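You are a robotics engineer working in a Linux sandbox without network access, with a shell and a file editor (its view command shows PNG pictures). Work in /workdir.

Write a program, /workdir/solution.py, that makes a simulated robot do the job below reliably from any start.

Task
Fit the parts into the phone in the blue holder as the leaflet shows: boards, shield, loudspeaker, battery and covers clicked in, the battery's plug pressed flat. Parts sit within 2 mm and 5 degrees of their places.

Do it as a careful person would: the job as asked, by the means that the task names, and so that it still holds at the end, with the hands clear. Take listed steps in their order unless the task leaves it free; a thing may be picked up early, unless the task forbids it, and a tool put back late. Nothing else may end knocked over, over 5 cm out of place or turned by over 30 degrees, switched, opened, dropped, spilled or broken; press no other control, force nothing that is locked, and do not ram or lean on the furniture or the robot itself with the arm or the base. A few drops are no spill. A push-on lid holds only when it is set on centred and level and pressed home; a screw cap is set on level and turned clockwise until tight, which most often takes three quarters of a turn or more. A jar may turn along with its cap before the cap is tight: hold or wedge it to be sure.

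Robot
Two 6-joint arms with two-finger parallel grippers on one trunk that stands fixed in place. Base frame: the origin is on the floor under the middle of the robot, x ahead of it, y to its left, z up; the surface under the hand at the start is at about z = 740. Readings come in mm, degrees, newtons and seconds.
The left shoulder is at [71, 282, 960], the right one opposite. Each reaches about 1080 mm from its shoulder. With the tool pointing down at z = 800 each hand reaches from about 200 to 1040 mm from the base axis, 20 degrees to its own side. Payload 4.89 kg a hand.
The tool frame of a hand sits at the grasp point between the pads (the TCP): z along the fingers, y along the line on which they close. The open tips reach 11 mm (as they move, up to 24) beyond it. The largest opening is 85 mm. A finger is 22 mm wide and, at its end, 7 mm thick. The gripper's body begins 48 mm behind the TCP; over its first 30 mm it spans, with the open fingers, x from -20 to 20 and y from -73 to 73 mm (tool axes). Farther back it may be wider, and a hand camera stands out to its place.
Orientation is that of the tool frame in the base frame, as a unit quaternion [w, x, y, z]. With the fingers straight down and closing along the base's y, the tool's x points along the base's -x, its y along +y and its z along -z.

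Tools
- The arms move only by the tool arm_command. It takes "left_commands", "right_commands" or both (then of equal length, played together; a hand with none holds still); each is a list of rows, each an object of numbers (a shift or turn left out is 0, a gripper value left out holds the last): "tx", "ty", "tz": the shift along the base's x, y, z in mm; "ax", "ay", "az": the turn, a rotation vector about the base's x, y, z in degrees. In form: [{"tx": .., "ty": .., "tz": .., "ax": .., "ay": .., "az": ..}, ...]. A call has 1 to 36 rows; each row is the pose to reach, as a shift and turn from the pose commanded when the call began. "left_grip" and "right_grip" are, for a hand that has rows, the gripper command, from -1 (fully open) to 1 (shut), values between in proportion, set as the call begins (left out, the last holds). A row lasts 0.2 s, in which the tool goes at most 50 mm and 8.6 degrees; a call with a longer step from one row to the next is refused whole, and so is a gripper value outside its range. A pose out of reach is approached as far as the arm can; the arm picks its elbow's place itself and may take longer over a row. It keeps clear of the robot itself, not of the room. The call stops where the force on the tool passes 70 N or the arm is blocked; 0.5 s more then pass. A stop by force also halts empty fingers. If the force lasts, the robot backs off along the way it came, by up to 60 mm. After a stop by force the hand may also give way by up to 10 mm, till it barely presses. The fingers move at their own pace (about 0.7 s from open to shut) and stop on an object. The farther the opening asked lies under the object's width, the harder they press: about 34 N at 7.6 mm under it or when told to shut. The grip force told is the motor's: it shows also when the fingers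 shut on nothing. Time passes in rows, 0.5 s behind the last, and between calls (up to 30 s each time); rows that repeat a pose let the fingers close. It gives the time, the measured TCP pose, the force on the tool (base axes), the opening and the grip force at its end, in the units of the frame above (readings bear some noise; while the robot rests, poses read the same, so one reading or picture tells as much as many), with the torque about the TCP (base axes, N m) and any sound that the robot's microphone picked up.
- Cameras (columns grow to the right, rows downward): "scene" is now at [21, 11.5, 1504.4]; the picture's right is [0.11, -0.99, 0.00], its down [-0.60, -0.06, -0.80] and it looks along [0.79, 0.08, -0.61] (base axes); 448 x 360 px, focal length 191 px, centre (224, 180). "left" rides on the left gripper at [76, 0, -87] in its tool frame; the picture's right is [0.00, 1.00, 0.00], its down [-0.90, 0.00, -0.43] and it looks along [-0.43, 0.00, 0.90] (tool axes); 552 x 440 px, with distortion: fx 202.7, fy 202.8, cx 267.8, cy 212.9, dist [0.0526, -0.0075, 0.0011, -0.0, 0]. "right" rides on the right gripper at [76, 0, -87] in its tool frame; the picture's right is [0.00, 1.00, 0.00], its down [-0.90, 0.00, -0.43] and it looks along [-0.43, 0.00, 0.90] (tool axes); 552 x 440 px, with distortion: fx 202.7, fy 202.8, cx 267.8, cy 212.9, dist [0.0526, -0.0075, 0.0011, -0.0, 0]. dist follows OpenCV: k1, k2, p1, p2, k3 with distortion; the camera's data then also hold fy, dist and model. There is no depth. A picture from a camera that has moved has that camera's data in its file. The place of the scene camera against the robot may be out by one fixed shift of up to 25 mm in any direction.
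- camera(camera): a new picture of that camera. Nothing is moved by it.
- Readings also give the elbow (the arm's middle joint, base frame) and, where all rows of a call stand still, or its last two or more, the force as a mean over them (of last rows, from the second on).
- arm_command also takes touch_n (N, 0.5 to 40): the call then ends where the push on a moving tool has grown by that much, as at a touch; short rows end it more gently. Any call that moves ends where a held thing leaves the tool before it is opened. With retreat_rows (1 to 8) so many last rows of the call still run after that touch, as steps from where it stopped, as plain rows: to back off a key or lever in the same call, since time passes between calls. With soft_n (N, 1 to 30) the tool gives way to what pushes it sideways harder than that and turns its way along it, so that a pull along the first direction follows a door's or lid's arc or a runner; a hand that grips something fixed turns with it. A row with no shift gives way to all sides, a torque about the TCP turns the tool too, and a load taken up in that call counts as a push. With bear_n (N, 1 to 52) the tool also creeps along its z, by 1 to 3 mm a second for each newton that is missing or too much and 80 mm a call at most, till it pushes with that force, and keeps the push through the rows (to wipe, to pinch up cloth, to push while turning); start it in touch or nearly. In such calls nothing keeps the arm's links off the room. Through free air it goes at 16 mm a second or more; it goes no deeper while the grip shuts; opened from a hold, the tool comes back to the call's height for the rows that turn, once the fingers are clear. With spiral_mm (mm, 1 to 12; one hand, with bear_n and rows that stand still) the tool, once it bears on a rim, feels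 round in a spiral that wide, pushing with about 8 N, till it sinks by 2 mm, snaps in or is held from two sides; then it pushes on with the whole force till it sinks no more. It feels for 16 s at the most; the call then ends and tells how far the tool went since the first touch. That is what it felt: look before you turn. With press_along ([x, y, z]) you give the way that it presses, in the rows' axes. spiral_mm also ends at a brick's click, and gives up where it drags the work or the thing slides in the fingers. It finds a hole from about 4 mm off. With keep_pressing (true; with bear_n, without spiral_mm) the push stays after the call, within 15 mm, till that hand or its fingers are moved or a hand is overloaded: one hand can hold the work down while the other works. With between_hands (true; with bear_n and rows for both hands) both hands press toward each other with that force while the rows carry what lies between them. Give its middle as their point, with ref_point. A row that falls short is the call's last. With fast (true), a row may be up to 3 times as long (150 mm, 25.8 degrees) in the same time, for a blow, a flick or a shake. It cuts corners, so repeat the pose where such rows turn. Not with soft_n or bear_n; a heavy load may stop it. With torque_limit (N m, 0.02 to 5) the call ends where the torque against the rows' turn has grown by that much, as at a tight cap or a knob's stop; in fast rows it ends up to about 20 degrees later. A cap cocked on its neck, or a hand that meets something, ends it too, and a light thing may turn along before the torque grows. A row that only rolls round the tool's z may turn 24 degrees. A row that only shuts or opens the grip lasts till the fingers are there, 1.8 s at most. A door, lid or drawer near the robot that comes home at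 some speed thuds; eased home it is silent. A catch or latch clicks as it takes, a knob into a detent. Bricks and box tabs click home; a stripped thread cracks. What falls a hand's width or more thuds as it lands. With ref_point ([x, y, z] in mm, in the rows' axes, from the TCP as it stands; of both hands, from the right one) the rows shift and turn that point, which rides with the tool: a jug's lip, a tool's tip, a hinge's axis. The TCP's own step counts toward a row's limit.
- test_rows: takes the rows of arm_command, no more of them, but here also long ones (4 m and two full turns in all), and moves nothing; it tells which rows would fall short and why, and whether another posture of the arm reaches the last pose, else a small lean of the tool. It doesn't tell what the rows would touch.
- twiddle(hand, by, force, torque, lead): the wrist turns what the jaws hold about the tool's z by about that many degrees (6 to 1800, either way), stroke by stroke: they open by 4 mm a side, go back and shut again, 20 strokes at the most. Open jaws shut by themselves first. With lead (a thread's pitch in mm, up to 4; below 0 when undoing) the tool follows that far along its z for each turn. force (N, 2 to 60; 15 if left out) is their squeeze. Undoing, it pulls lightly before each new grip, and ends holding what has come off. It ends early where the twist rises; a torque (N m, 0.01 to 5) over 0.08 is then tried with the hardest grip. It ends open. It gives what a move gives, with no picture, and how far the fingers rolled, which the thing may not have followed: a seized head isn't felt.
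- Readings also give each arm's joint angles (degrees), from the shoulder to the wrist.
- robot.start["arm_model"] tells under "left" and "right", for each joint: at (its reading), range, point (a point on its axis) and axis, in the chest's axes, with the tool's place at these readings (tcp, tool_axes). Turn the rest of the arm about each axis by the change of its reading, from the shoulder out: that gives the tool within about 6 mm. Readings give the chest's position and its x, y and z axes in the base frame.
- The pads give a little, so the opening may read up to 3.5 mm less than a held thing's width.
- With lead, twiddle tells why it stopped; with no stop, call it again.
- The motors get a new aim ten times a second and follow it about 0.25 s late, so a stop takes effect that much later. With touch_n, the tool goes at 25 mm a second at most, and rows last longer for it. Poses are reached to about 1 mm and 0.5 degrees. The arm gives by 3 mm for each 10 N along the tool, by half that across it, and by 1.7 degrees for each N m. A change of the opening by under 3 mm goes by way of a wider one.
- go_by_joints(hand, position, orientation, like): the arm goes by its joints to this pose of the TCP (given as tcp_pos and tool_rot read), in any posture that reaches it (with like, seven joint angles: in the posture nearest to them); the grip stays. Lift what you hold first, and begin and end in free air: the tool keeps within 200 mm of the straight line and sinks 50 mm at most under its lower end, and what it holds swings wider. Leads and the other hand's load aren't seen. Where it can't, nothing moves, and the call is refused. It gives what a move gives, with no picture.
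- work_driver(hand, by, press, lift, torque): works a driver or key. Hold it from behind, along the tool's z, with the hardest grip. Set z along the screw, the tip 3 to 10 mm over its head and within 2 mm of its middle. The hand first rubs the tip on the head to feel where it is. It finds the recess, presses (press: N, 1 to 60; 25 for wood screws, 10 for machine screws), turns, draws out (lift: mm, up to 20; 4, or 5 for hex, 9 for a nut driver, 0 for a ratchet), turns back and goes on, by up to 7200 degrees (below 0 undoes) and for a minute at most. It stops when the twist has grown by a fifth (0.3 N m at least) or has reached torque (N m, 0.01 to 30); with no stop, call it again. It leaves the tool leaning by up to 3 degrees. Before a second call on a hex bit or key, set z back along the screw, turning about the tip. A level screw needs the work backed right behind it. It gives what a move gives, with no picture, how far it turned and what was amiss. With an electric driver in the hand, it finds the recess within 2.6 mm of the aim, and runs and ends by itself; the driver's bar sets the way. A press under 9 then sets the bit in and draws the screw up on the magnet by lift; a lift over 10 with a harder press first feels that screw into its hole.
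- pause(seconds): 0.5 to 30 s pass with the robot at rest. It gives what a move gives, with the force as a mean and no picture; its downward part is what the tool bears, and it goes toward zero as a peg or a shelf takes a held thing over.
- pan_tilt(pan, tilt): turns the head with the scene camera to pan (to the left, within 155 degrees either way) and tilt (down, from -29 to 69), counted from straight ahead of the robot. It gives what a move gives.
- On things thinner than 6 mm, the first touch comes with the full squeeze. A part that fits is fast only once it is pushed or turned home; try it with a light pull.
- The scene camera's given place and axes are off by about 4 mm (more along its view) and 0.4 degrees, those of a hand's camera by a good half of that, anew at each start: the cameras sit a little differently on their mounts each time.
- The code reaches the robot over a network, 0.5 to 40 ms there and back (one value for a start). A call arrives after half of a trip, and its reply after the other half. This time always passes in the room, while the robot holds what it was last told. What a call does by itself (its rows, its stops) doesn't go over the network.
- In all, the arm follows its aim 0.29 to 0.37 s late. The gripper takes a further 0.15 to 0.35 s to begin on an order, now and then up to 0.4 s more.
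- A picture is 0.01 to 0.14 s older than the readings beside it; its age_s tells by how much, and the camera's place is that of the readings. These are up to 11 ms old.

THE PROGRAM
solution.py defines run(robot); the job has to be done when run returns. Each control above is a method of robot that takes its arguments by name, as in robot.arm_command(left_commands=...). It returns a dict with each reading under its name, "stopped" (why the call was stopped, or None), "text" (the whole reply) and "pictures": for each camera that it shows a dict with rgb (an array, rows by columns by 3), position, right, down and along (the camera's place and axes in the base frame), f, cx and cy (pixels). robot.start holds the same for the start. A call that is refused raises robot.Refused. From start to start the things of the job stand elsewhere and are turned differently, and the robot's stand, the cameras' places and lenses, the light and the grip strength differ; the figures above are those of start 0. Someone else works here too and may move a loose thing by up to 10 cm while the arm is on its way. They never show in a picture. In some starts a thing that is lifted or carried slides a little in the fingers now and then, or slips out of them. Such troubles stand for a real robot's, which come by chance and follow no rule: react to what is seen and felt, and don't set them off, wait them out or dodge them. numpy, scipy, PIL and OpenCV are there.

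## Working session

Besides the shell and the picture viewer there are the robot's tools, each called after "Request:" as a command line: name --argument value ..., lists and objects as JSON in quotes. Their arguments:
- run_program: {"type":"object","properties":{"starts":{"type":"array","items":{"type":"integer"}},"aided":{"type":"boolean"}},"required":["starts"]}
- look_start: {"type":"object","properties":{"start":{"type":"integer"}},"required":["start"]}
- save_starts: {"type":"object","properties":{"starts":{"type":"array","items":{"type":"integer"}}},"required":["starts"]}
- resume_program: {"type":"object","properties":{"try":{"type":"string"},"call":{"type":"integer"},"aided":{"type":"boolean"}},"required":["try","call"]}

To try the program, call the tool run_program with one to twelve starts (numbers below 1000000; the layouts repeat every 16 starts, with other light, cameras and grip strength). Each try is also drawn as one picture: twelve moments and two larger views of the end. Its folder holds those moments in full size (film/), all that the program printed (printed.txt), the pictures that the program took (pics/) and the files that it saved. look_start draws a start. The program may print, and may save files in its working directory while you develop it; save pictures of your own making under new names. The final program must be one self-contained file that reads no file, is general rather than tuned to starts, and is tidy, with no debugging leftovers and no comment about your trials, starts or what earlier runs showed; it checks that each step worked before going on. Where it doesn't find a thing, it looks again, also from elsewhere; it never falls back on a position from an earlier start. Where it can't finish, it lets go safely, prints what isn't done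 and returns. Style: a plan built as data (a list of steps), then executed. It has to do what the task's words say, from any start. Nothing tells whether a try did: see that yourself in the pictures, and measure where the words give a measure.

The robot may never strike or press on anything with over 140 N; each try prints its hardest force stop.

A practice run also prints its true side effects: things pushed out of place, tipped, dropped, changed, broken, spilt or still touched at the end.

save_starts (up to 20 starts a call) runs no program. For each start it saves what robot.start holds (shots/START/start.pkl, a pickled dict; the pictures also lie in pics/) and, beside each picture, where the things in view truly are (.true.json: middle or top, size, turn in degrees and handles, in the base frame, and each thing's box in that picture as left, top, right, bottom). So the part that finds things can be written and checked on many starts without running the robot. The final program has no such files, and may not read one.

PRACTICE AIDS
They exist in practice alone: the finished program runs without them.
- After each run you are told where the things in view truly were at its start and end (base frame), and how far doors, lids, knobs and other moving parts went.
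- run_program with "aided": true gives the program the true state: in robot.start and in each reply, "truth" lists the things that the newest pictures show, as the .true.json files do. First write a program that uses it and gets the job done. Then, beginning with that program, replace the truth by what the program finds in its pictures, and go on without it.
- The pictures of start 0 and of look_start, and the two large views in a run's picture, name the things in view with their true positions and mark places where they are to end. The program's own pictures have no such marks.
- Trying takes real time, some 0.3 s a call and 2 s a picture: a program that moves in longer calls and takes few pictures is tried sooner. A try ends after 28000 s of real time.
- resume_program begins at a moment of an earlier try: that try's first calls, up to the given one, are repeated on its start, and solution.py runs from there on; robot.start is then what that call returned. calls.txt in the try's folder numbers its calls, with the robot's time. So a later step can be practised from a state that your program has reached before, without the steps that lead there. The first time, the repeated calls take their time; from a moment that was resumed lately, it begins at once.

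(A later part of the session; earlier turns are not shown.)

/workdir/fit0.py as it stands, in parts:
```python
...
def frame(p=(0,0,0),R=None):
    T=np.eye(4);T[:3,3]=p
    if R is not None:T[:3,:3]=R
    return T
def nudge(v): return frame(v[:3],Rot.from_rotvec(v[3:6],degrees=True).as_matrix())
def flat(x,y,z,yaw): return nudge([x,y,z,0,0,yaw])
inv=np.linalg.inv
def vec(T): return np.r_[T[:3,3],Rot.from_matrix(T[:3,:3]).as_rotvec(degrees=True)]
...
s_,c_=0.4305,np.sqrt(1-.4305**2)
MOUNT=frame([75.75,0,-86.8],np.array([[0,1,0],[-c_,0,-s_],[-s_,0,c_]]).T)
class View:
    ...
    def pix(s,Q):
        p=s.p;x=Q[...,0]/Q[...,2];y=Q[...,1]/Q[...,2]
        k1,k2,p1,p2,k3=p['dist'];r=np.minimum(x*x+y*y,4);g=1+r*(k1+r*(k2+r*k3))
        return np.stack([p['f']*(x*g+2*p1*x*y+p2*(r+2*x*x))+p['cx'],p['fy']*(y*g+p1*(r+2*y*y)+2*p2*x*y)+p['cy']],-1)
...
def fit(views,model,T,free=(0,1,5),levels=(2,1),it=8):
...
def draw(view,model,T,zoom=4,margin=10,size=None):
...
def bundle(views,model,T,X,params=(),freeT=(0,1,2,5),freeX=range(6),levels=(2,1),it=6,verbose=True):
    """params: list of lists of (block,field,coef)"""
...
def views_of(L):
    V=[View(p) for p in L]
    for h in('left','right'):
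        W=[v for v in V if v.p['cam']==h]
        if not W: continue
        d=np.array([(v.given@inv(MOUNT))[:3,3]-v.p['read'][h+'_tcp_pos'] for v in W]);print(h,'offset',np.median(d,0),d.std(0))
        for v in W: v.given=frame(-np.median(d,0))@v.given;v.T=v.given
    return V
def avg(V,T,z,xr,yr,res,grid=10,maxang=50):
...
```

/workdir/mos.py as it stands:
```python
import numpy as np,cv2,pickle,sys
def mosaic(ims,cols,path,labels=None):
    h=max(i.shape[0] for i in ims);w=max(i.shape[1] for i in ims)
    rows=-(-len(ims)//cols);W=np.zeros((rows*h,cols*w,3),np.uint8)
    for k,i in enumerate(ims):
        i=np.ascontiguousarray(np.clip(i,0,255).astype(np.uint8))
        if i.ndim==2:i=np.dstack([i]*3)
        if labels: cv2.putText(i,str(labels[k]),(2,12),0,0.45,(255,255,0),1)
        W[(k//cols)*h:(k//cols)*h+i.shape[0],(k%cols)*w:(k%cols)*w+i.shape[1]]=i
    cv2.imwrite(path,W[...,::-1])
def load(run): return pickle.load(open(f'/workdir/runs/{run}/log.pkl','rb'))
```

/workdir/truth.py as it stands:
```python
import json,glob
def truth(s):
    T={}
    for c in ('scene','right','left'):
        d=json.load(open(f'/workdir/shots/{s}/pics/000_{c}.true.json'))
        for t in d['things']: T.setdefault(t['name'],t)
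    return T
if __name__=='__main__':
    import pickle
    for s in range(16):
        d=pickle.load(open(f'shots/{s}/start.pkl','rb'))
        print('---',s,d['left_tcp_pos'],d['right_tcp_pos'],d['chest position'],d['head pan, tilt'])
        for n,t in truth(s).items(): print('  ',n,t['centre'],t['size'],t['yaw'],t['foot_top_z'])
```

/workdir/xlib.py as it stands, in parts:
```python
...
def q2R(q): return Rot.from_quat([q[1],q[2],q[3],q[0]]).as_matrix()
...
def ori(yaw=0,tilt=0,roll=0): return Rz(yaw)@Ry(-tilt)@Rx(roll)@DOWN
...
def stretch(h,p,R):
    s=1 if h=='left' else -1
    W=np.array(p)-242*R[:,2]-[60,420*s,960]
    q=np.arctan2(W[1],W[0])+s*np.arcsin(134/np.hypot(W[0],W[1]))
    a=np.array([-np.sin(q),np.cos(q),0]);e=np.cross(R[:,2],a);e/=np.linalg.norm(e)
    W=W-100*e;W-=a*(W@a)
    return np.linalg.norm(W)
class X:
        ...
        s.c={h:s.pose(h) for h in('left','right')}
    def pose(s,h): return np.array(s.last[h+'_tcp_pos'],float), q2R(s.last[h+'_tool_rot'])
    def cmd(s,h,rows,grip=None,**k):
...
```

View /workdir/pics/a.png

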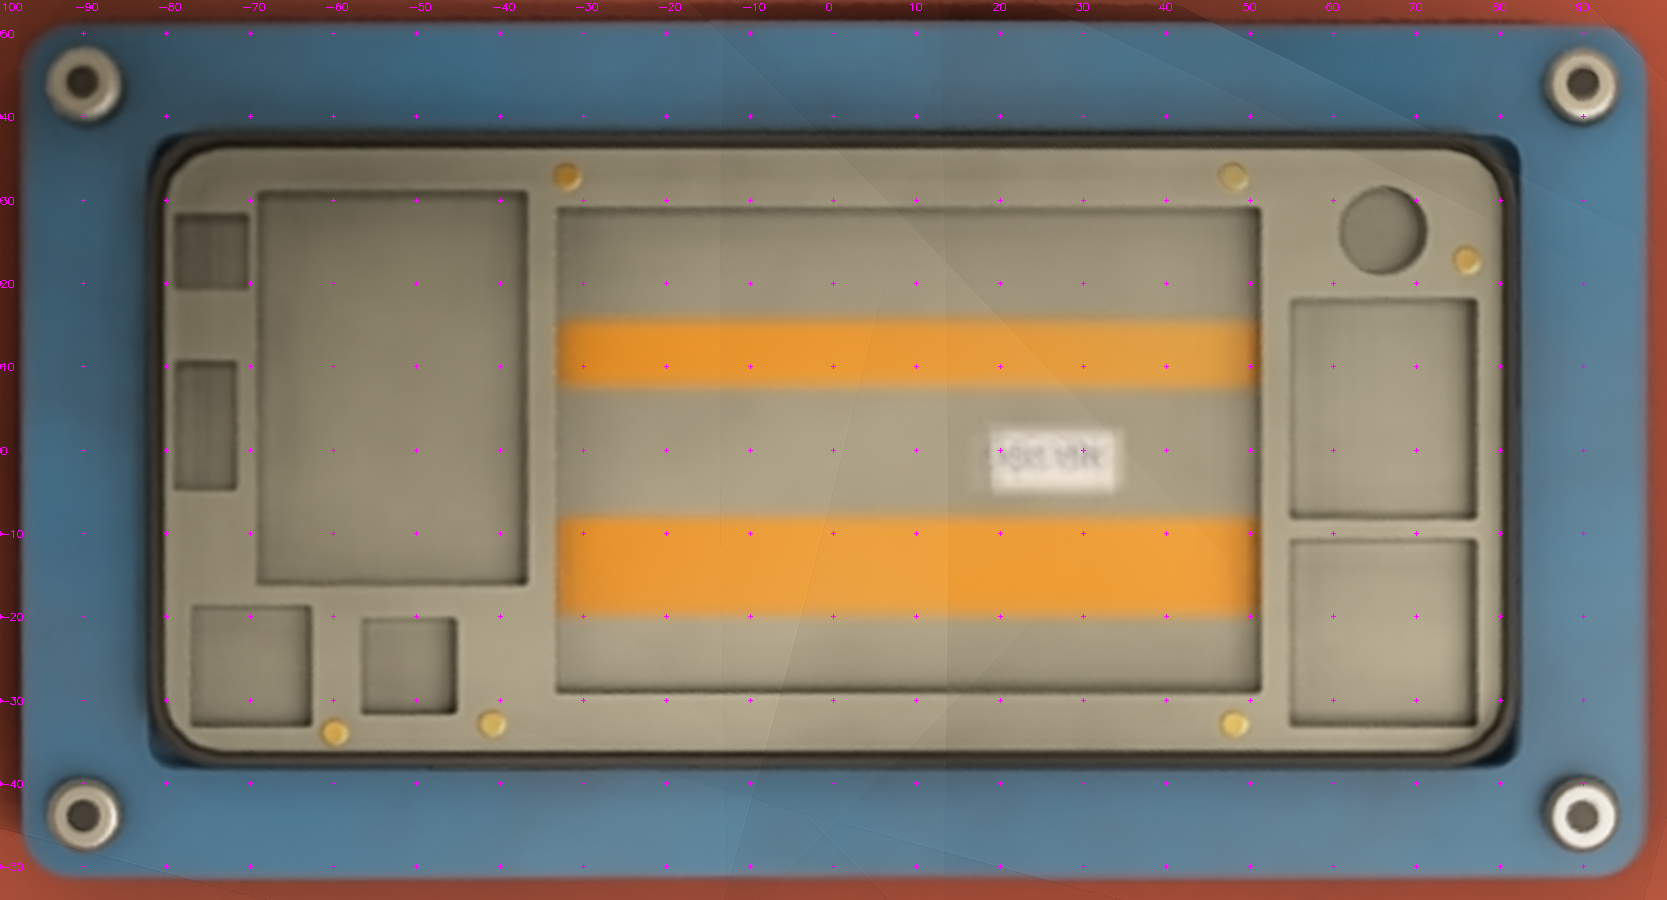

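```bash
cd /workdir; sed -i 's/MOUNT=frame(\[75.75,0,-86.8\]/MOUNT=frame([75.7,0,-86.8]/' fit0.py; cat > c3.py <<'E'
from fit0 import *
from mos import *
pk=[(-74.6,23.8,9.3,9.3,0),(-75.3,3,7.8,15.8,0),(-69.9,-26,14.8,14.8,0),(-51,-26,11.8,11.8,0),(-53,7.5,32.8,47.8,0),(9,0,84.8,58.8,0),(66,26.4,10.8,10.8,5.4),(66,5,22.8,26.8,0),(66,-22,22.8,22.8,0)]
m0=[[0,0,196,104,6,-10,4],[9,12,84,8,0,2.7,2.7],[9,-14,84,12,0,2.7,2.7],[26,-1,15,7,0,2.7,2.7]]+[[a*90,b*44,9,9,4.5,4,6] for a in(1,-1) for b in (1,-1)]+[[a*90,b*44,4,4,2,6,6] for a in(1,-1) for b in (1,-1)]
m0+=[[x,y,3.4,3.4,1.7,5.6,5.6] for x,y in((-32,33),(48,33),(76,23),(48,-33),(-41,-33),(-60,-34))]
m0+=[list(p)+[5.5,3] for p in pk]
m0+=[[0,0,164,76,9,4,8.5],[0,0,161.5,73.5,7.8,8.5,5.5]]
par=[[(0,2,1)],[(0,3,1)],[(0,6,1)],[(0,5,1)],[(0,4,1)],[(1,1,1)],[(1,3,1)],[(2,1,1)],[(2,3,1)],[(3,0,1)],[(3,1,1)],[(3,2,1)],[(3,3,1)],[(b,f,1) for b in(1,2,3) for f in(5,6)],[(1,2,1),(2,2,1)],
 [(b,0,np.sign(m0[b][0])) for b in range(4,12)],[(b,1,np.sign(m0[b][1])) for b in range(4,12)],[(b,6,1) for b in range(4,8)],[(b,f,1) for b in range(8,12) for f in(5,6)],[(b,f,1) for b in range(12,18) for f in(5,6)],
 [(b,5,1) for b in range(18,27)]+[(28,6,1)],[(27,6,1),(28,5,1)],[(27,2,1)],[(27,3,1)],[(28,2,1)],[(28,3,1)],[(27,4,1)],[(28,4,1)]]
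for b in range(12,18): par+=[[(b,0,1)],[(b,1,1)]]
for b in range(18,27): par+=[[(b,0,1)],[(b,1,1)],[(b,6,1)]]+([[(b,2,1)],[(b,3,1)]] if b!=24 else [[(b,2,1),(b,3,1),(b,4,.5)]])
out=[];cal={}
for run,c,x0 in(('005_start13',(765,0),[.6,.85,3,-.17,.2,-.1]),('006_start18',(765,-50),[0]*6)):
    V=[v for v in views_of(load(run)) if v.p['tag']=='phone'];T=flat(*c,750,-90);X=nudge(x0)
    _,_,X=bundle(V,m0[:8],T,X,levels=(4,2))
    m,T,X=bundle(V,m0,T,X,par,freeT=(),levels=(1,),it=10);out.append(np.array(m));cal[run]=(X,V[0].sigma)
print(np.hstack(out));pickle.dump(cal,open('cal.pkl','wb'))
E
time python3 c3.py
cat > c4.py <<'E'
from fit0 import *
from mos import *
cal=pickle.load(open('cal.pkl','rb'));ims=[];lab=[]
for run,names in(('005_start13',['front camera','earpiece','wide camera','main camera','vibration motor','copper shield can','main board','main board cover']),('006_start18',['charging board','loudspeaker box','white antenna cover','yellow-edged phone battery'])):
    L=load(run);V=[v for v in views_of(L) if v.p['tag']=='tray'];T={t['name']:t for p in L for t in p['truth']}
    for v in V:v.T=v.given@cal[run][0]
    for n in names:
        t=T[n];r=np.ceil(max(t['size'])*.55+2)
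        ims.append(avg(V,flat(*t['centre'][:2],752,t['yaw']),t['foot_top_z'][1]-752,(-r,r),(-r,r),2*r/420,grid=2 if r<12 else 5 if r<35 else 10)[:420,:420])
mosaic(ims,4,'pics/a.png')
E
python3 c4.py
```

```text
left offset [ 1.47 -0.07  0.04] [0.15 0.18 0.2 ]
4 step 0.0 score 1.283 T [764.98   0.03 749.79  -0.    -0.   -90.03] X [ 0.58  1.25  2.83  0.02  0.21 -0.04] sig 0.8
2 step 0.0 score 1.719 T [764.97   0.04 749.56   0.     0.   -90.  ] X [ 0.73  0.9   2.66 -0.15  0.16 -0.09] sig 0.8
1 step 0.079 score 1.611 T [765.   0. 750.   0.   0. -90.] X [ 0.64  0.85  2.69 -0.18  0.19 -0.11] sig 0.67
right offset [0.12 0.4  0.06] [0.2  0.15 0.21]
4 step 0.0 score 1.073 T [764.94 -50.25 750.51   0.     0.   -89.95] X [-1.05  1.77 -1.82  0.41 -0.11  0.1 ] sig 0.8
2 step 0.0 score 1.463 T [764.98 -50.16 750.12   0.     0.   -89.93] X [-1.04  1.26 -2.1   0.16 -0.11  0.07] sig 0.8
1 step 0.007 score 1.438 T [765. -50. 750.   0.   0. -90.] X [-1.12  1.12 -2.02  0.1  -0.08  0.12] sig 0.6
[[  0.     0.   195.86 103.81   6.12 -11.7    3.6    0.     0.   196.13 103.99   6.22 -10.     3.87]
 [  9.    11.95  83.84   7.97   0.     2.52   2.52   9.    11.98  83.46   8.01   0.     2.86   2.86]
 [  9.   -14.    83.84  11.95   0.     2.52   2.52   9.   -14.01  83.46  11.93   0.     2.86   2.86]
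 [ 25.96  -1.03  14.96   7.04   0.     2.52   2.52  26.15  -1.    14.98   7.07   0.     2.86   2.86]
 [ 89.94  43.89   9.     9.     4.5    4.     5.61  90.04  44.07   9.     9.     4.5    4.     5.75]
 [ 89.94 -43.89   9.     9.     4.5    4.     5.61  90.04 -44.07   9.     9.     4.5    4.     5.75]
 [-89.94  43.89   9.     9.     4.5    4.     5.61 -90.04  44.07   9.     9.     4.5    4.     5.75]
 [-89.94 -43.89   9.     9.     4.5    4.     5.61 -90.04 -44.07   9.     9.     4.5    4.     5.75]
 [ 89.94  43.89   4.     4.     2.     6.31   6.31  90.04  44.07   4.     4.     2.     6.47   6.47]
 [ 89.94 -43.89   4.     4.     2.     6.31   6.31  90.04 -44.07   4.     4.     2.     6.47   6.47]
 [-89.94  43.89   4.     4.     2.     6.31   6.31 -90.04  44.07   4.     4.     2.     6.47   6.47]
 [-89.94 -43.89   4.     4.     2.     6.31   6.31 -90.04 -44.07   4.     4.     2.     6.47   6.47]
 [-32.09  33.     3.4    3.4    1.7    5.32   5.32 -31.91  32.97   3.4    3.4    1.7    5.6    5.6 ]
 [ 47.82  33.06   3.4    3.4    1.7    5.32   5.32  48.12  32.93   3.4    3.4    1.7    5.6    5.6 ]
 [ 76.    22.97   3.4    3.4    1.7    5.32   5.32  76.13  22.95   3.4    3.4    1.7    5.6    5.6 ]
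 [ 48.   -32.96   3.4    3.4    1.7    5.32   5.32  48.14 -32.96   3.4    3.4    1.7    5.6    5.6 ]
 [-41.02 -33.1    3.4    3.4    1.7    5.32   5.32 -40.93 -33.02   3.4    3.4    1.7    5.6    5.6 ]
 [-60.06 -34.01   3.4    3.4    1.7    5.32   5.32 -59.91 -34.01   3.4    3.4    1.7    5.6    5.6 ]
 [-74.85  23.87   9.17   9.19   0.     5.17   2.79 -74.65  23.98   9.25   9.17   0.     5.54   3.09]
 [-75.56   2.87   7.76  15.66   0.     5.17   2.8  -75.35   3.01   7.83  15.77   0.     5.54   3.17]
 [-70.01 -26.01  14.65  14.58   0.     5.17   2.73 -69.82 -25.99  14.72  14.58   0.     5.54   3.01]
 [-50.98 -26.05  11.59  11.6    0.     5.17   2.85 -50.87 -26.05  11.64  11.67   0.     5.54   3.02]
 [-52.99   7.41  32.68  47.61   0.     5.17   2.76 -52.86   7.46  32.7   47.58   0.     5.54   2.91]
 [  8.94  -0.02  84.42  58.48   0.     5.17   2.82   9.11  -0.04  84.61  58.64   0.     5.54   2.88]
 [ 65.92  26.43  10.63  10.63   5.31   5.17   2.29  66.08  26.47  10.51  10.51   5.26   5.54   2.87]
 [ 65.92   4.95  22.6   26.69   0.     5.17   2.41  66.08   5.01  22.62  26.74   0.     5.54   2.64]
 [ 65.9  -21.99  22.61  22.59   0.     5.17   2.49  66.12 -21.94  22.63  22.65   0.     5.54   2.6 ]
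 [  0.     0.   164.8   76.66   7.45   4.     7.31   0.     0.   164.31  76.57   8.99   4.     7.83]
 [  0.     0.   160.91  72.87   7.52   7.31   5.17   0.     0.   160.88  72.95   7.63   7.83   5.54]]
left offset [ 1.47 -0.07  0.04] [0.15 0.18 0.2 ]
right offset [0.12 0.4  0.06] [0.2  0.15 0.21]
real	2m20.340s
user	2m41.142s
sys	0m41.348s
```

View /workdir/pics/a.png

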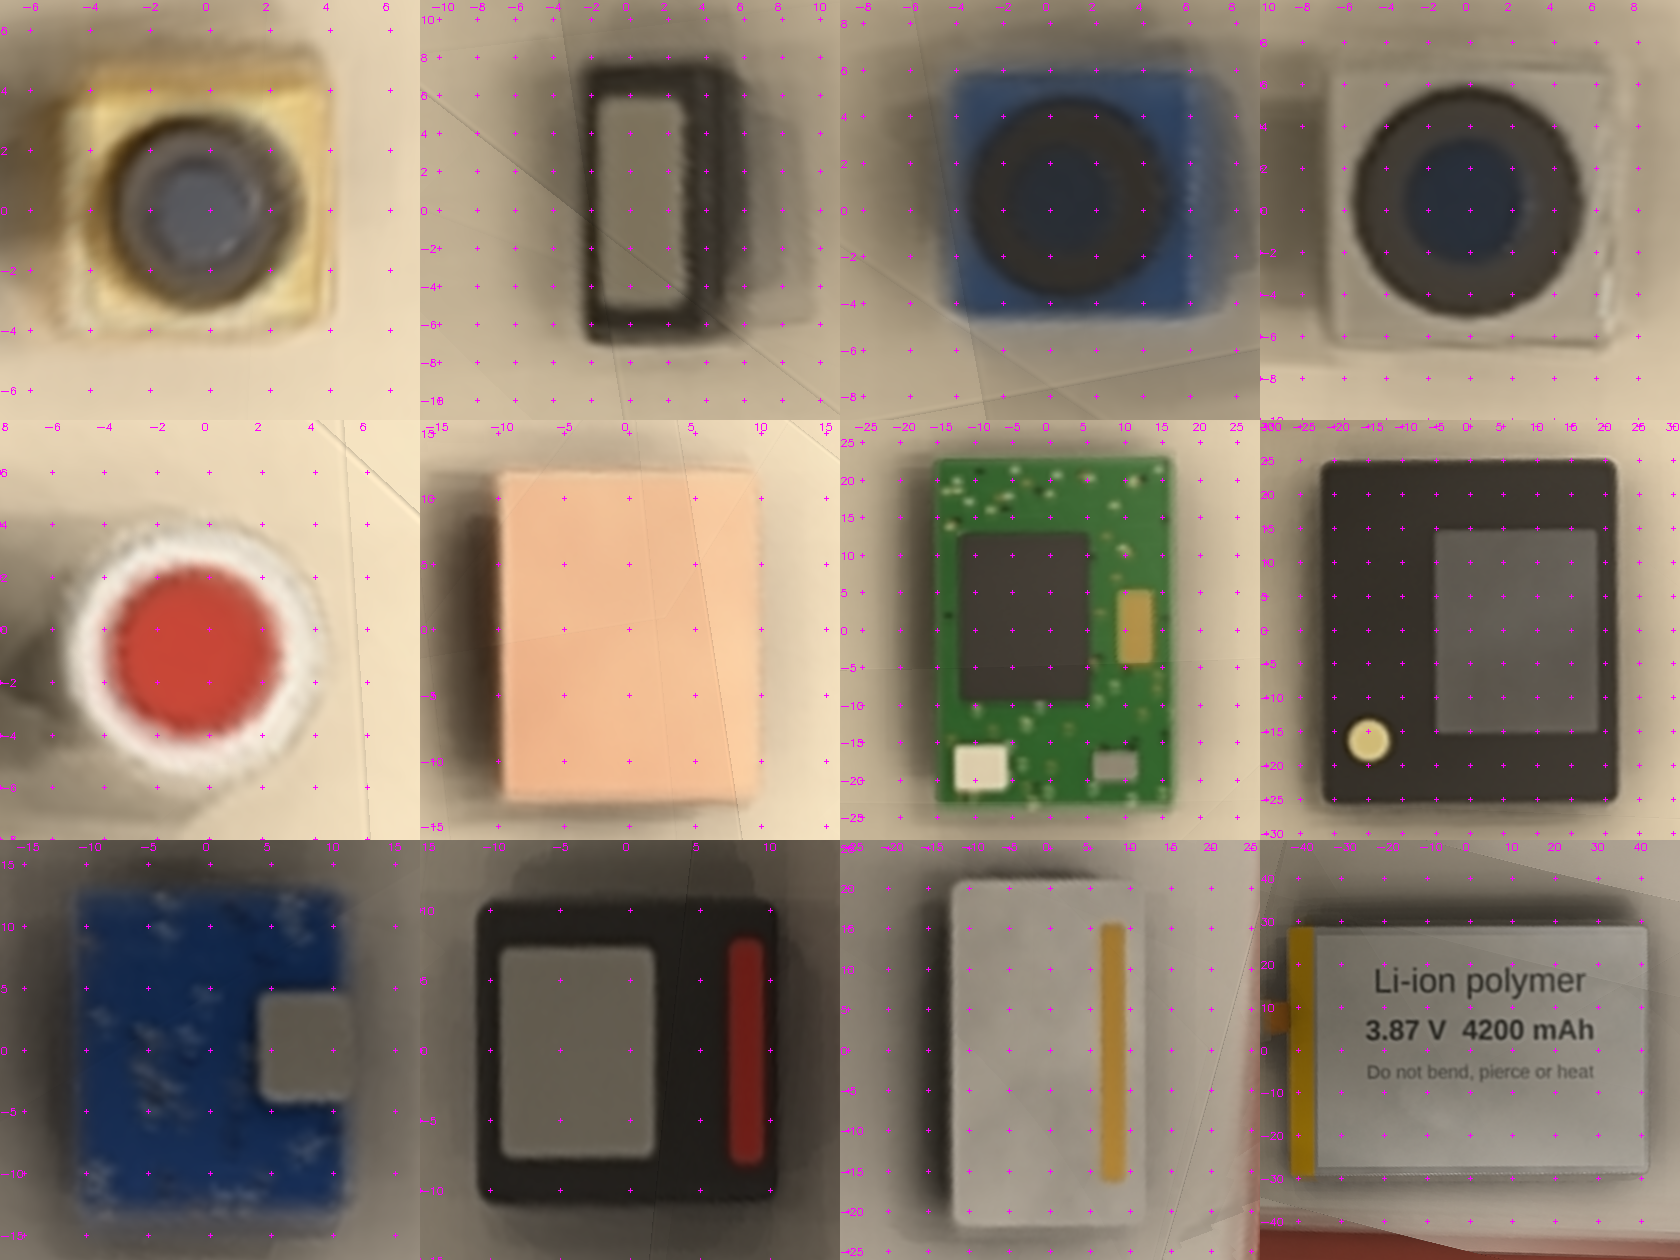

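```bash
cd /workdir; cat > c5.py <<'E'
from fit0 import *
from mos import *
def disc(x,y,d,z0,z1):return [x,y,d,d,d/2,z0,z1]
M={'front camera':[[0,0,8.5,8.5,.5,0,3],disc(0,0,6.5,3,4),disc(0,0,3.6,4,4)],
'earpiece':[[0,0,7,15,1,0,3.7],[0,0,4.5,11,.5,3.7,3.7]],
'wide camera':[[0,0,11,11,.5,0,4],disc(0,0,8.6,4,5),disc(0,0,4.6,5,5)],
'main camera':[[0,0,14,14,.5,0,4],disc(0,0,11,4,5),disc(0,0,6,5,5)],
'vibration motor':[disc(0,0,10,0,3.8),disc(0,0,6.6,3.8,3.8)],
'copper shield can':[[0,0,20,25,.5,-1,1]],
'main board':[[0,0,32,47,.5,0,2.6],[-4,2,17.5,22.5,0,2.6,3.3],[10.7,.6,4.6,9.6,0,3,3],[-9.7,-18,7,6,0,3,3],[8,-17.7,6,4,0,3,3]],
'main board cover':[[0,0,44,51,1.5,-2,1],[7,0,24,30,0,1,1],disc(-15,-16,6,1,1)],
'charging board':[[0,0,22,26,.5,0,2.6],[7.5,0,7,9,.5,2.6,4]],
'loudspeaker box':[[0,0,22,22,1.5,0,5],[-3.5,0,11,15,.5,5,5],[8.5,0,2.4,16,.5,5,5]],
'white antenna cover':[[0,0,24,43,2,-2,1],[8,0,3,32,.5,1,1]],
'yellow-edged phone battery':[[0,0,84,58,1,0,4],[-39,0,6,58,0,0,4]]}
cal=pickle.load(open('cal.pkl','rb'));ims=[];lab=[]
cal['005_start13']=(nudge([.7,.9,2.4,-.15,.17,-.1]),.67);res={}
for run,names in(('005_start13',list(M)[:8]),('006_start18',list(M)[8:])):
    L=load(run);V=[v for v in views_of(L) if v.p['tag']=='tray'];TT={t['name']:t for p in L for t in p['truth']}
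    for v in V:v.T=v.given@cal[run][0];v.sigma=cal[run][1]
    for n in names:
        t=TT[n];T=flat(*t['centre'][:2],752,t['yaw']);m=M[n]
        W=[v for v in V if np.linalg.norm(v.T[:3,3]-T[:3,3])<200 and 10<v.pix((inv(v.T)@T)[:3,3])[1]<235]
        T,s=fit(W,m,T)
        par=[]
        for i,b in enumerate(m):
            par+=[[(i,2,1),(i,3,1),(i,4,.5)]] if b[4]==b[2]/2 else [[(i,2,1)],[(i,3,1)]]
            par+=[[(i,5,1),(i,6,1)]] if b[5]==b[6] else [[(i,5,1)],[(i,6,1)]]
            if b[0] or b[1]:par+=[[(i,0,1)],[(i,1,1)]]
        m,T,_=bundle(W,m,T,cal[run][0],par,freeT=(0,1,5),freeX=(),levels=(1,),it=12,verbose=False)
        e=[vec(inv(T)@fit([v],m,T,levels=(1,))[0]) for v in W]
        print(n,vec(T)[[0,1,5]],t['centre'],t['yaw'],'sig',round(W[0].sigma,2),'sd',np.std(e,0)[[0,1,5]]);print(np.array(m))
        res[n]=(m,T)
        W.sort(key=lambda v:-np.linalg.norm((v.T[:3,3]-T[:3,3])[:2])/(v.T[2,3]-752));ims.append(draw(W[0],m,T,margin=8,size=330))
pickle.dump(res,open('c5.pkl','wb'))
mosaic(ims,4,'pics/a.png')
E
time python3 c5.py
```

```text
left offset [ 1.47 -0.07  0.04] [0.15 0.18 0.2 ]
front camera [ 600.71  205.94 -104.18] [601.0, 206.0, 754.0] -105.0 sig 0.45 sd [0.1  0.21 1.59]
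[[ 0.    0.    8.4   7.97  0.5  -0.49  2.5 ]
 [ 0.    0.    6.66  6.66  3.33  2.08  2.8 ]
 [ 0.    0.    3.16  3.16  1.58  3.61  3.61]]
earpiece [ 639.07  319.94 -113.61] [639.0, 320.0, 754.0] -114.0 sig 0.45 sd [0.15 0.18 0.21]
[[ 0.    0.    6.97 15.    1.   -0.62  2.6 ]
 [ 0.    0.    4.49 10.99  0.5   3.14  3.14]]
wide camera [ 696.07  300.64 -116.61] [696.0, 301.0, 755.0] -117.0 sig 0.59 sd [0.19 0.22 2.03]
[[ 0.    0.   10.75 10.93  0.5  -4.52  3.32]
 [ 0.    0.    8.63  8.63  4.31  3.38  4.28]
 [ 0.    0.    4.48  4.48  2.24  4.55  4.55]]
main camera [ 619.23  261.04 -102.58] [619.0, 261.0, 755.0] -103.0 sig 0.45 sd [0.11 0.19 0.92]
[[ 0.    0.   13.64 13.71  0.5  -0.26  3.81]
 [ 0.    0.   11.06 11.06  5.53  3.79  4.51]
 [ 0.    0.    5.87  5.87  2.94  4.84  4.84]]
vibration motor [ 728.38  171.36 -113.98] [729.0, 171.0, 754.0] -109.0 sig 0.45 sd [0.15 0.15 2.41]
[[ 0.    0.    9.82  9.82  4.91 -5.48  3.01]
 [ 0.    0.    6.75  6.75  3.38  2.93  2.93]]
copper shield can [ 657.53  186.83 -112.53] [658.0, 187.0, 752.0] -113.0 sig 0.45 sd [0.13 0.2  0.11]
[[ 0.    0.   19.66 24.97  0.5  -1.62  0.14]]
main board [ 677.48  245.62 -105.61] [678.0, 246.0, 754.0] -106.0 sig 0.46 sd [0.13 0.14 0.09]
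[[  0.     0.    31.85  47.     0.5   -0.76   1.37]
 [ -3.93   1.95  17.35  22.27   0.     1.17   2.65]
 [ 11.08   0.42   4.63   9.94   0.     1.73   1.73]
 [ -9.87 -18.13   7.09   5.99   0.     2.42   2.42]
 [  8.16 -18.12   5.8    3.71   0.     2.24   2.24]]
main board cover [ 754.1   247.4  -111.58] [754.0, 247.0, 752.0] -112.0 sig 0.45 sd [0.14 0.17 0.06]
[[  0.     0.    44.42  51.18   1.5   -7.1   -0.3 ]
 [  7.17  -0.01  24.14  30.07   0.     0.28   0.28]
 [-14.89 -16.04   6.05   6.05   3.02   0.33   0.33]]
right offset [0.12 0.4  0.06] [0.2  0.15 0.21]
charging board [ 825.44 -257.48  -72.83] [825.0, -257.0, 754.0] -73.0 sig 0.48 sd [0.12 0.09 0.11]
[[ 0.    0.   21.7  25.96  0.5  -2.23  1.6 ]
 [ 7.08  0.03  7.21  8.87  0.5   1.79  3.6 ]]
loudspeaker box [ 813.86 -203.68  -83.85] [814.0, -204.0, 754.0] -84.0 sig 0.45 sd [0.12 0.09 0.07]
[[ 0.    0.   21.84 21.96  1.5  -0.02  4.3 ]
 [-3.5  -0.02 11.03 15.04  0.5   4.82  4.82]
 [ 8.59 -0.02  2.46 15.91  0.5   4.77  4.77]]
white antenna cover [ 837.84 -314.15  -73.62] [838.0, -314.0, 752.0] -74.0 sig 0.45 sd [0.14 0.13 0.13]
[[ 0.    0.   24.02 43.02  2.   -5.33  0.1 ]
 [ 8.06 -0.04  2.99 31.89  0.5   0.36  0.36]]
yellow-edged phone battery [ 723.75 -260.7   -75.78] [724.0, -261.0, 754.0] -76.0 sig 0.9 sd [0.08 0.37 0.15]
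[[  0.     0.    83.13  57.42   1.    -0.65   3.66]
 [-39.04   0.75   6.09  60.16   0.     2.6    4.69]]
real	0m22.540s
user	0m30.735s
sys	0m1.052s
```

View /workdir/pics/a.png

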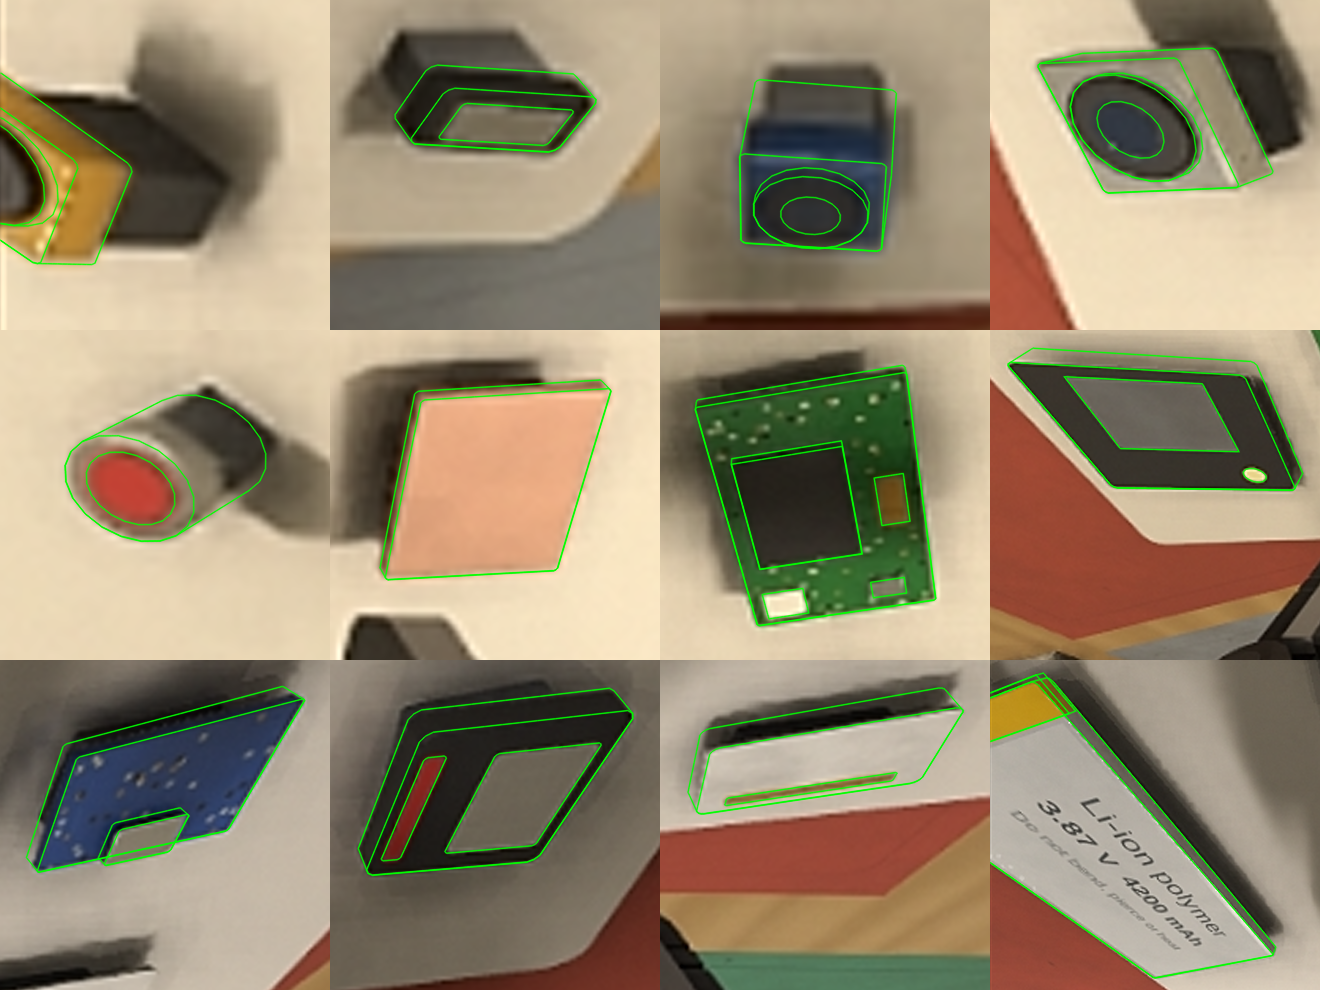

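```bash
cd /workdir; cat > c6.py <<'E'
from fit0 import *
from mos import *
from xlib import q2R,stretch,ori
src=open('c3.py').read().split('par=')[0];exec(src)
m=m0[:27]
cal=pickle.load(open('cal.pkl','rb'))
for run,c in(('005_start13',(765,0)),('006_start18',(765,-50))):
    V=[v for v in views_of(load(run)) if v.p['tag']=='phone']
    G=[v.given for v in V];H=[frame(v.p['read'][v.p['cam']+'_tcp_pos'],q2R(v.p['read'][v.p['cam']+'_tool_rot']))@MOUNT for v in V]
    for a,b in((0,0),(1,1),(.5,.5),(1,0),(0,1)):
        for v,g,h in zip(V,G,H):
            g=g@inv(MOUNT);h=h@inv(MOUNT)
            d=vec(inv(g)@h);v.given=g@nudge(d*np.repeat([a,b],3))@MOUNT;v.sigma=.65
        _,T,X=bundle(V,m,flat(*c,750,-90),cal[run][0],levels=(1,),it=3)
        e=np.array([vec(inv(T)@fit([v],m,T,(0,1,2,5),(1,),3)[0]) for v in V]);print('   ',a,b,e.std(0))
from truth import truth
def need(h,p,yaw,lim=803):
    for t in range(0,50):
        R=ori(yaw,t)
        if all(stretch(h,np.array([p[0],p[1],z])-R@[11*(t>0),0,24],R)<lim for z in(753,775)):return t
for s,c in enumerate([(815,-50),(865,50),(765,-50),(915,-100),(865,-50),(965,-50),(915,-100),(815,-50),(815,-150),(915,0),(865,-100),(765,-100),(765,50),(765,0),(865,50),(815,0)]):
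    P=lambda x,y:(c[0]+y,c[1]-x);T=truth(s)
    print(s,c,[need('left',P(*q),0) for q in((-75,24),(-70,-26),(-53,7),(66,26))],[need('right',P(*q),0) for q in((66,26),(66,-22),(9,-15),(-42,8))],[need(h,T[n]['centre'],T[n]['yaw']+90) for h,n in(('left','main board cover'),('right','charging board'))])
E
python3 c6.py
```

```text
left offset [ 1.47 -0.07  0.04] [0.15 0.18 0.2 ]
1 step 0.028 score 1.369 T [764.97   0.08 749.54   0.     0.   -89.99] X [ 0.69  0.89  2.6  -0.17  0.17 -0.1 ] sig 0.82
    0 0 [0.11 0.09 0.13 0.   0.   0.03]
1 step 0.018 score 1.36 T [764.95  -0.02 750.08   0.     0.   -89.96] X [ 0.47  1.27  2.13 -0.14  0.24 -0.06] sig 0.82
    1 1 [0.13 0.13 0.12 0.   0.   0.06]
1 step 0.018 score 1.386 T [764.96   0.02 749.82   0.     0.   -89.98] X [ 0.6   1.1   2.36 -0.15  0.19 -0.08] sig 0.81
    0.5 0.5 [0.09 0.08 0.11 0.   0.   0.04]
1 step 0.014 score 1.383 T [764.98   0.09 750.33   0.     0.   -89.96] X [ 0.54  1.43  1.92 -0.14  0.21 -0.11] sig 0.81
    1 0 [0.11 0.08 0.12 0.   0.   0.03]
1 step 0.022 score 1.353 T [764.95  -0.03 749.3    0.     0.   -89.99] X [ 0.6   0.78  2.81 -0.16  0.2  -0.05] sig 0.83
    0 1 [0.11 0.11 0.17 0.   0.   0.06]
right offset [0.12 0.4  0.06] [0.2  0.15 0.21]
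1 step 0.026 score 1.214 T [765.01 -50.1  749.92   0.     0.   -89.95] X [-1.05  1.03 -2.06  0.06 -0.1   0.08] sig 0.76
    0 0 [0.09 0.11 0.17 0.   0.   0.03]
1 step 0.025 score 1.218 T [764.97 -50.1  750.45   0.     0.   -89.96] X [-1.04  1.23 -2.56  0.05 -0.07  0.06] sig 0.75
    1 1 [0.15 0.13 0.08 0.   0.   0.06]
1 step 0.016 score 1.238 T [764.99 -50.1  750.17   0.     0.   -89.96] X [-1.05  1.13 -2.3   0.06 -0.09  0.07] sig 0.73
    0.5 0.5 [0.08 0.1  0.09 0.   0.   0.04]
1 step 0.02 score 1.221 T [765.02 -50.06 750.46   0.     0.   -89.96] X [-0.89  1.28 -2.57  0.06 -0.12  0.1 ] sig 0.75
    1 0 [0.13 0.12 0.1  0.   0.   0.03]
1 step 0.027 score 1.197 T [764.97 -50.13 749.93   0.     0.   -89.94] X [-1.18  1.07 -2.07  0.08 -0.06  0.04] sig 0.78
    0 1 [0.09 0.13 0.2  0.   0.   0.06]
0 (815, -50) [0, 0, 0, 13] [0, 0, 0, 0] [0, 0]
1 (865, 50) [0, 0, 0, 10] [6, 0, 4, 17] [0, 0]
2 (765, -50) [0, 0, 0, 0] [0, 0, 0, 0] [0, 0]
3 (915, -100) [23, 11, 21, None] [5, 0, 0, 9] [0, 4]
4 (865, -50) [5, 0, 4, 25] [0, 0, 0, 3] [0, 0]
5 (965, -50) [29, 17, 28, None] [20, 8, 15, 27] [0, 7]
6 (915, -100) [23, 11, 21, None] [5, 0, 0, 9] [0, 6]
7 (815, -50) [0, 0, 0, 13] [0, 0, 0, 0] [0, 0]
8 (815, -150) [6, 0, 6, 36] [0, 0, 0, 0] [0, 0]
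9 (915, 0) [11, 0, 9, 30] [12, 0, 9, 21] [0, 0]
10 (865, -100) [11, 0, 10, 38] [0, 0, 0, 0] [0, 0]
11 (765, -100) [0, 0, 0, 11] [0, 0, 0, 0] [0, 0]
12 (765, 50) [0, 0, 0, 0] [0, 0, 0, 0] [0, 0]
13 (765, 0) [0, 0, 0, 0] [0, 0, 0, 0] [0, 0]
14 (865, 50) [0, 0, 0, 10] [6, 0, 4, 17] [0, 0]
15 (815, 0) [0, 0, 0, 6] [0, 0, 0, 0] [0, 0]
```

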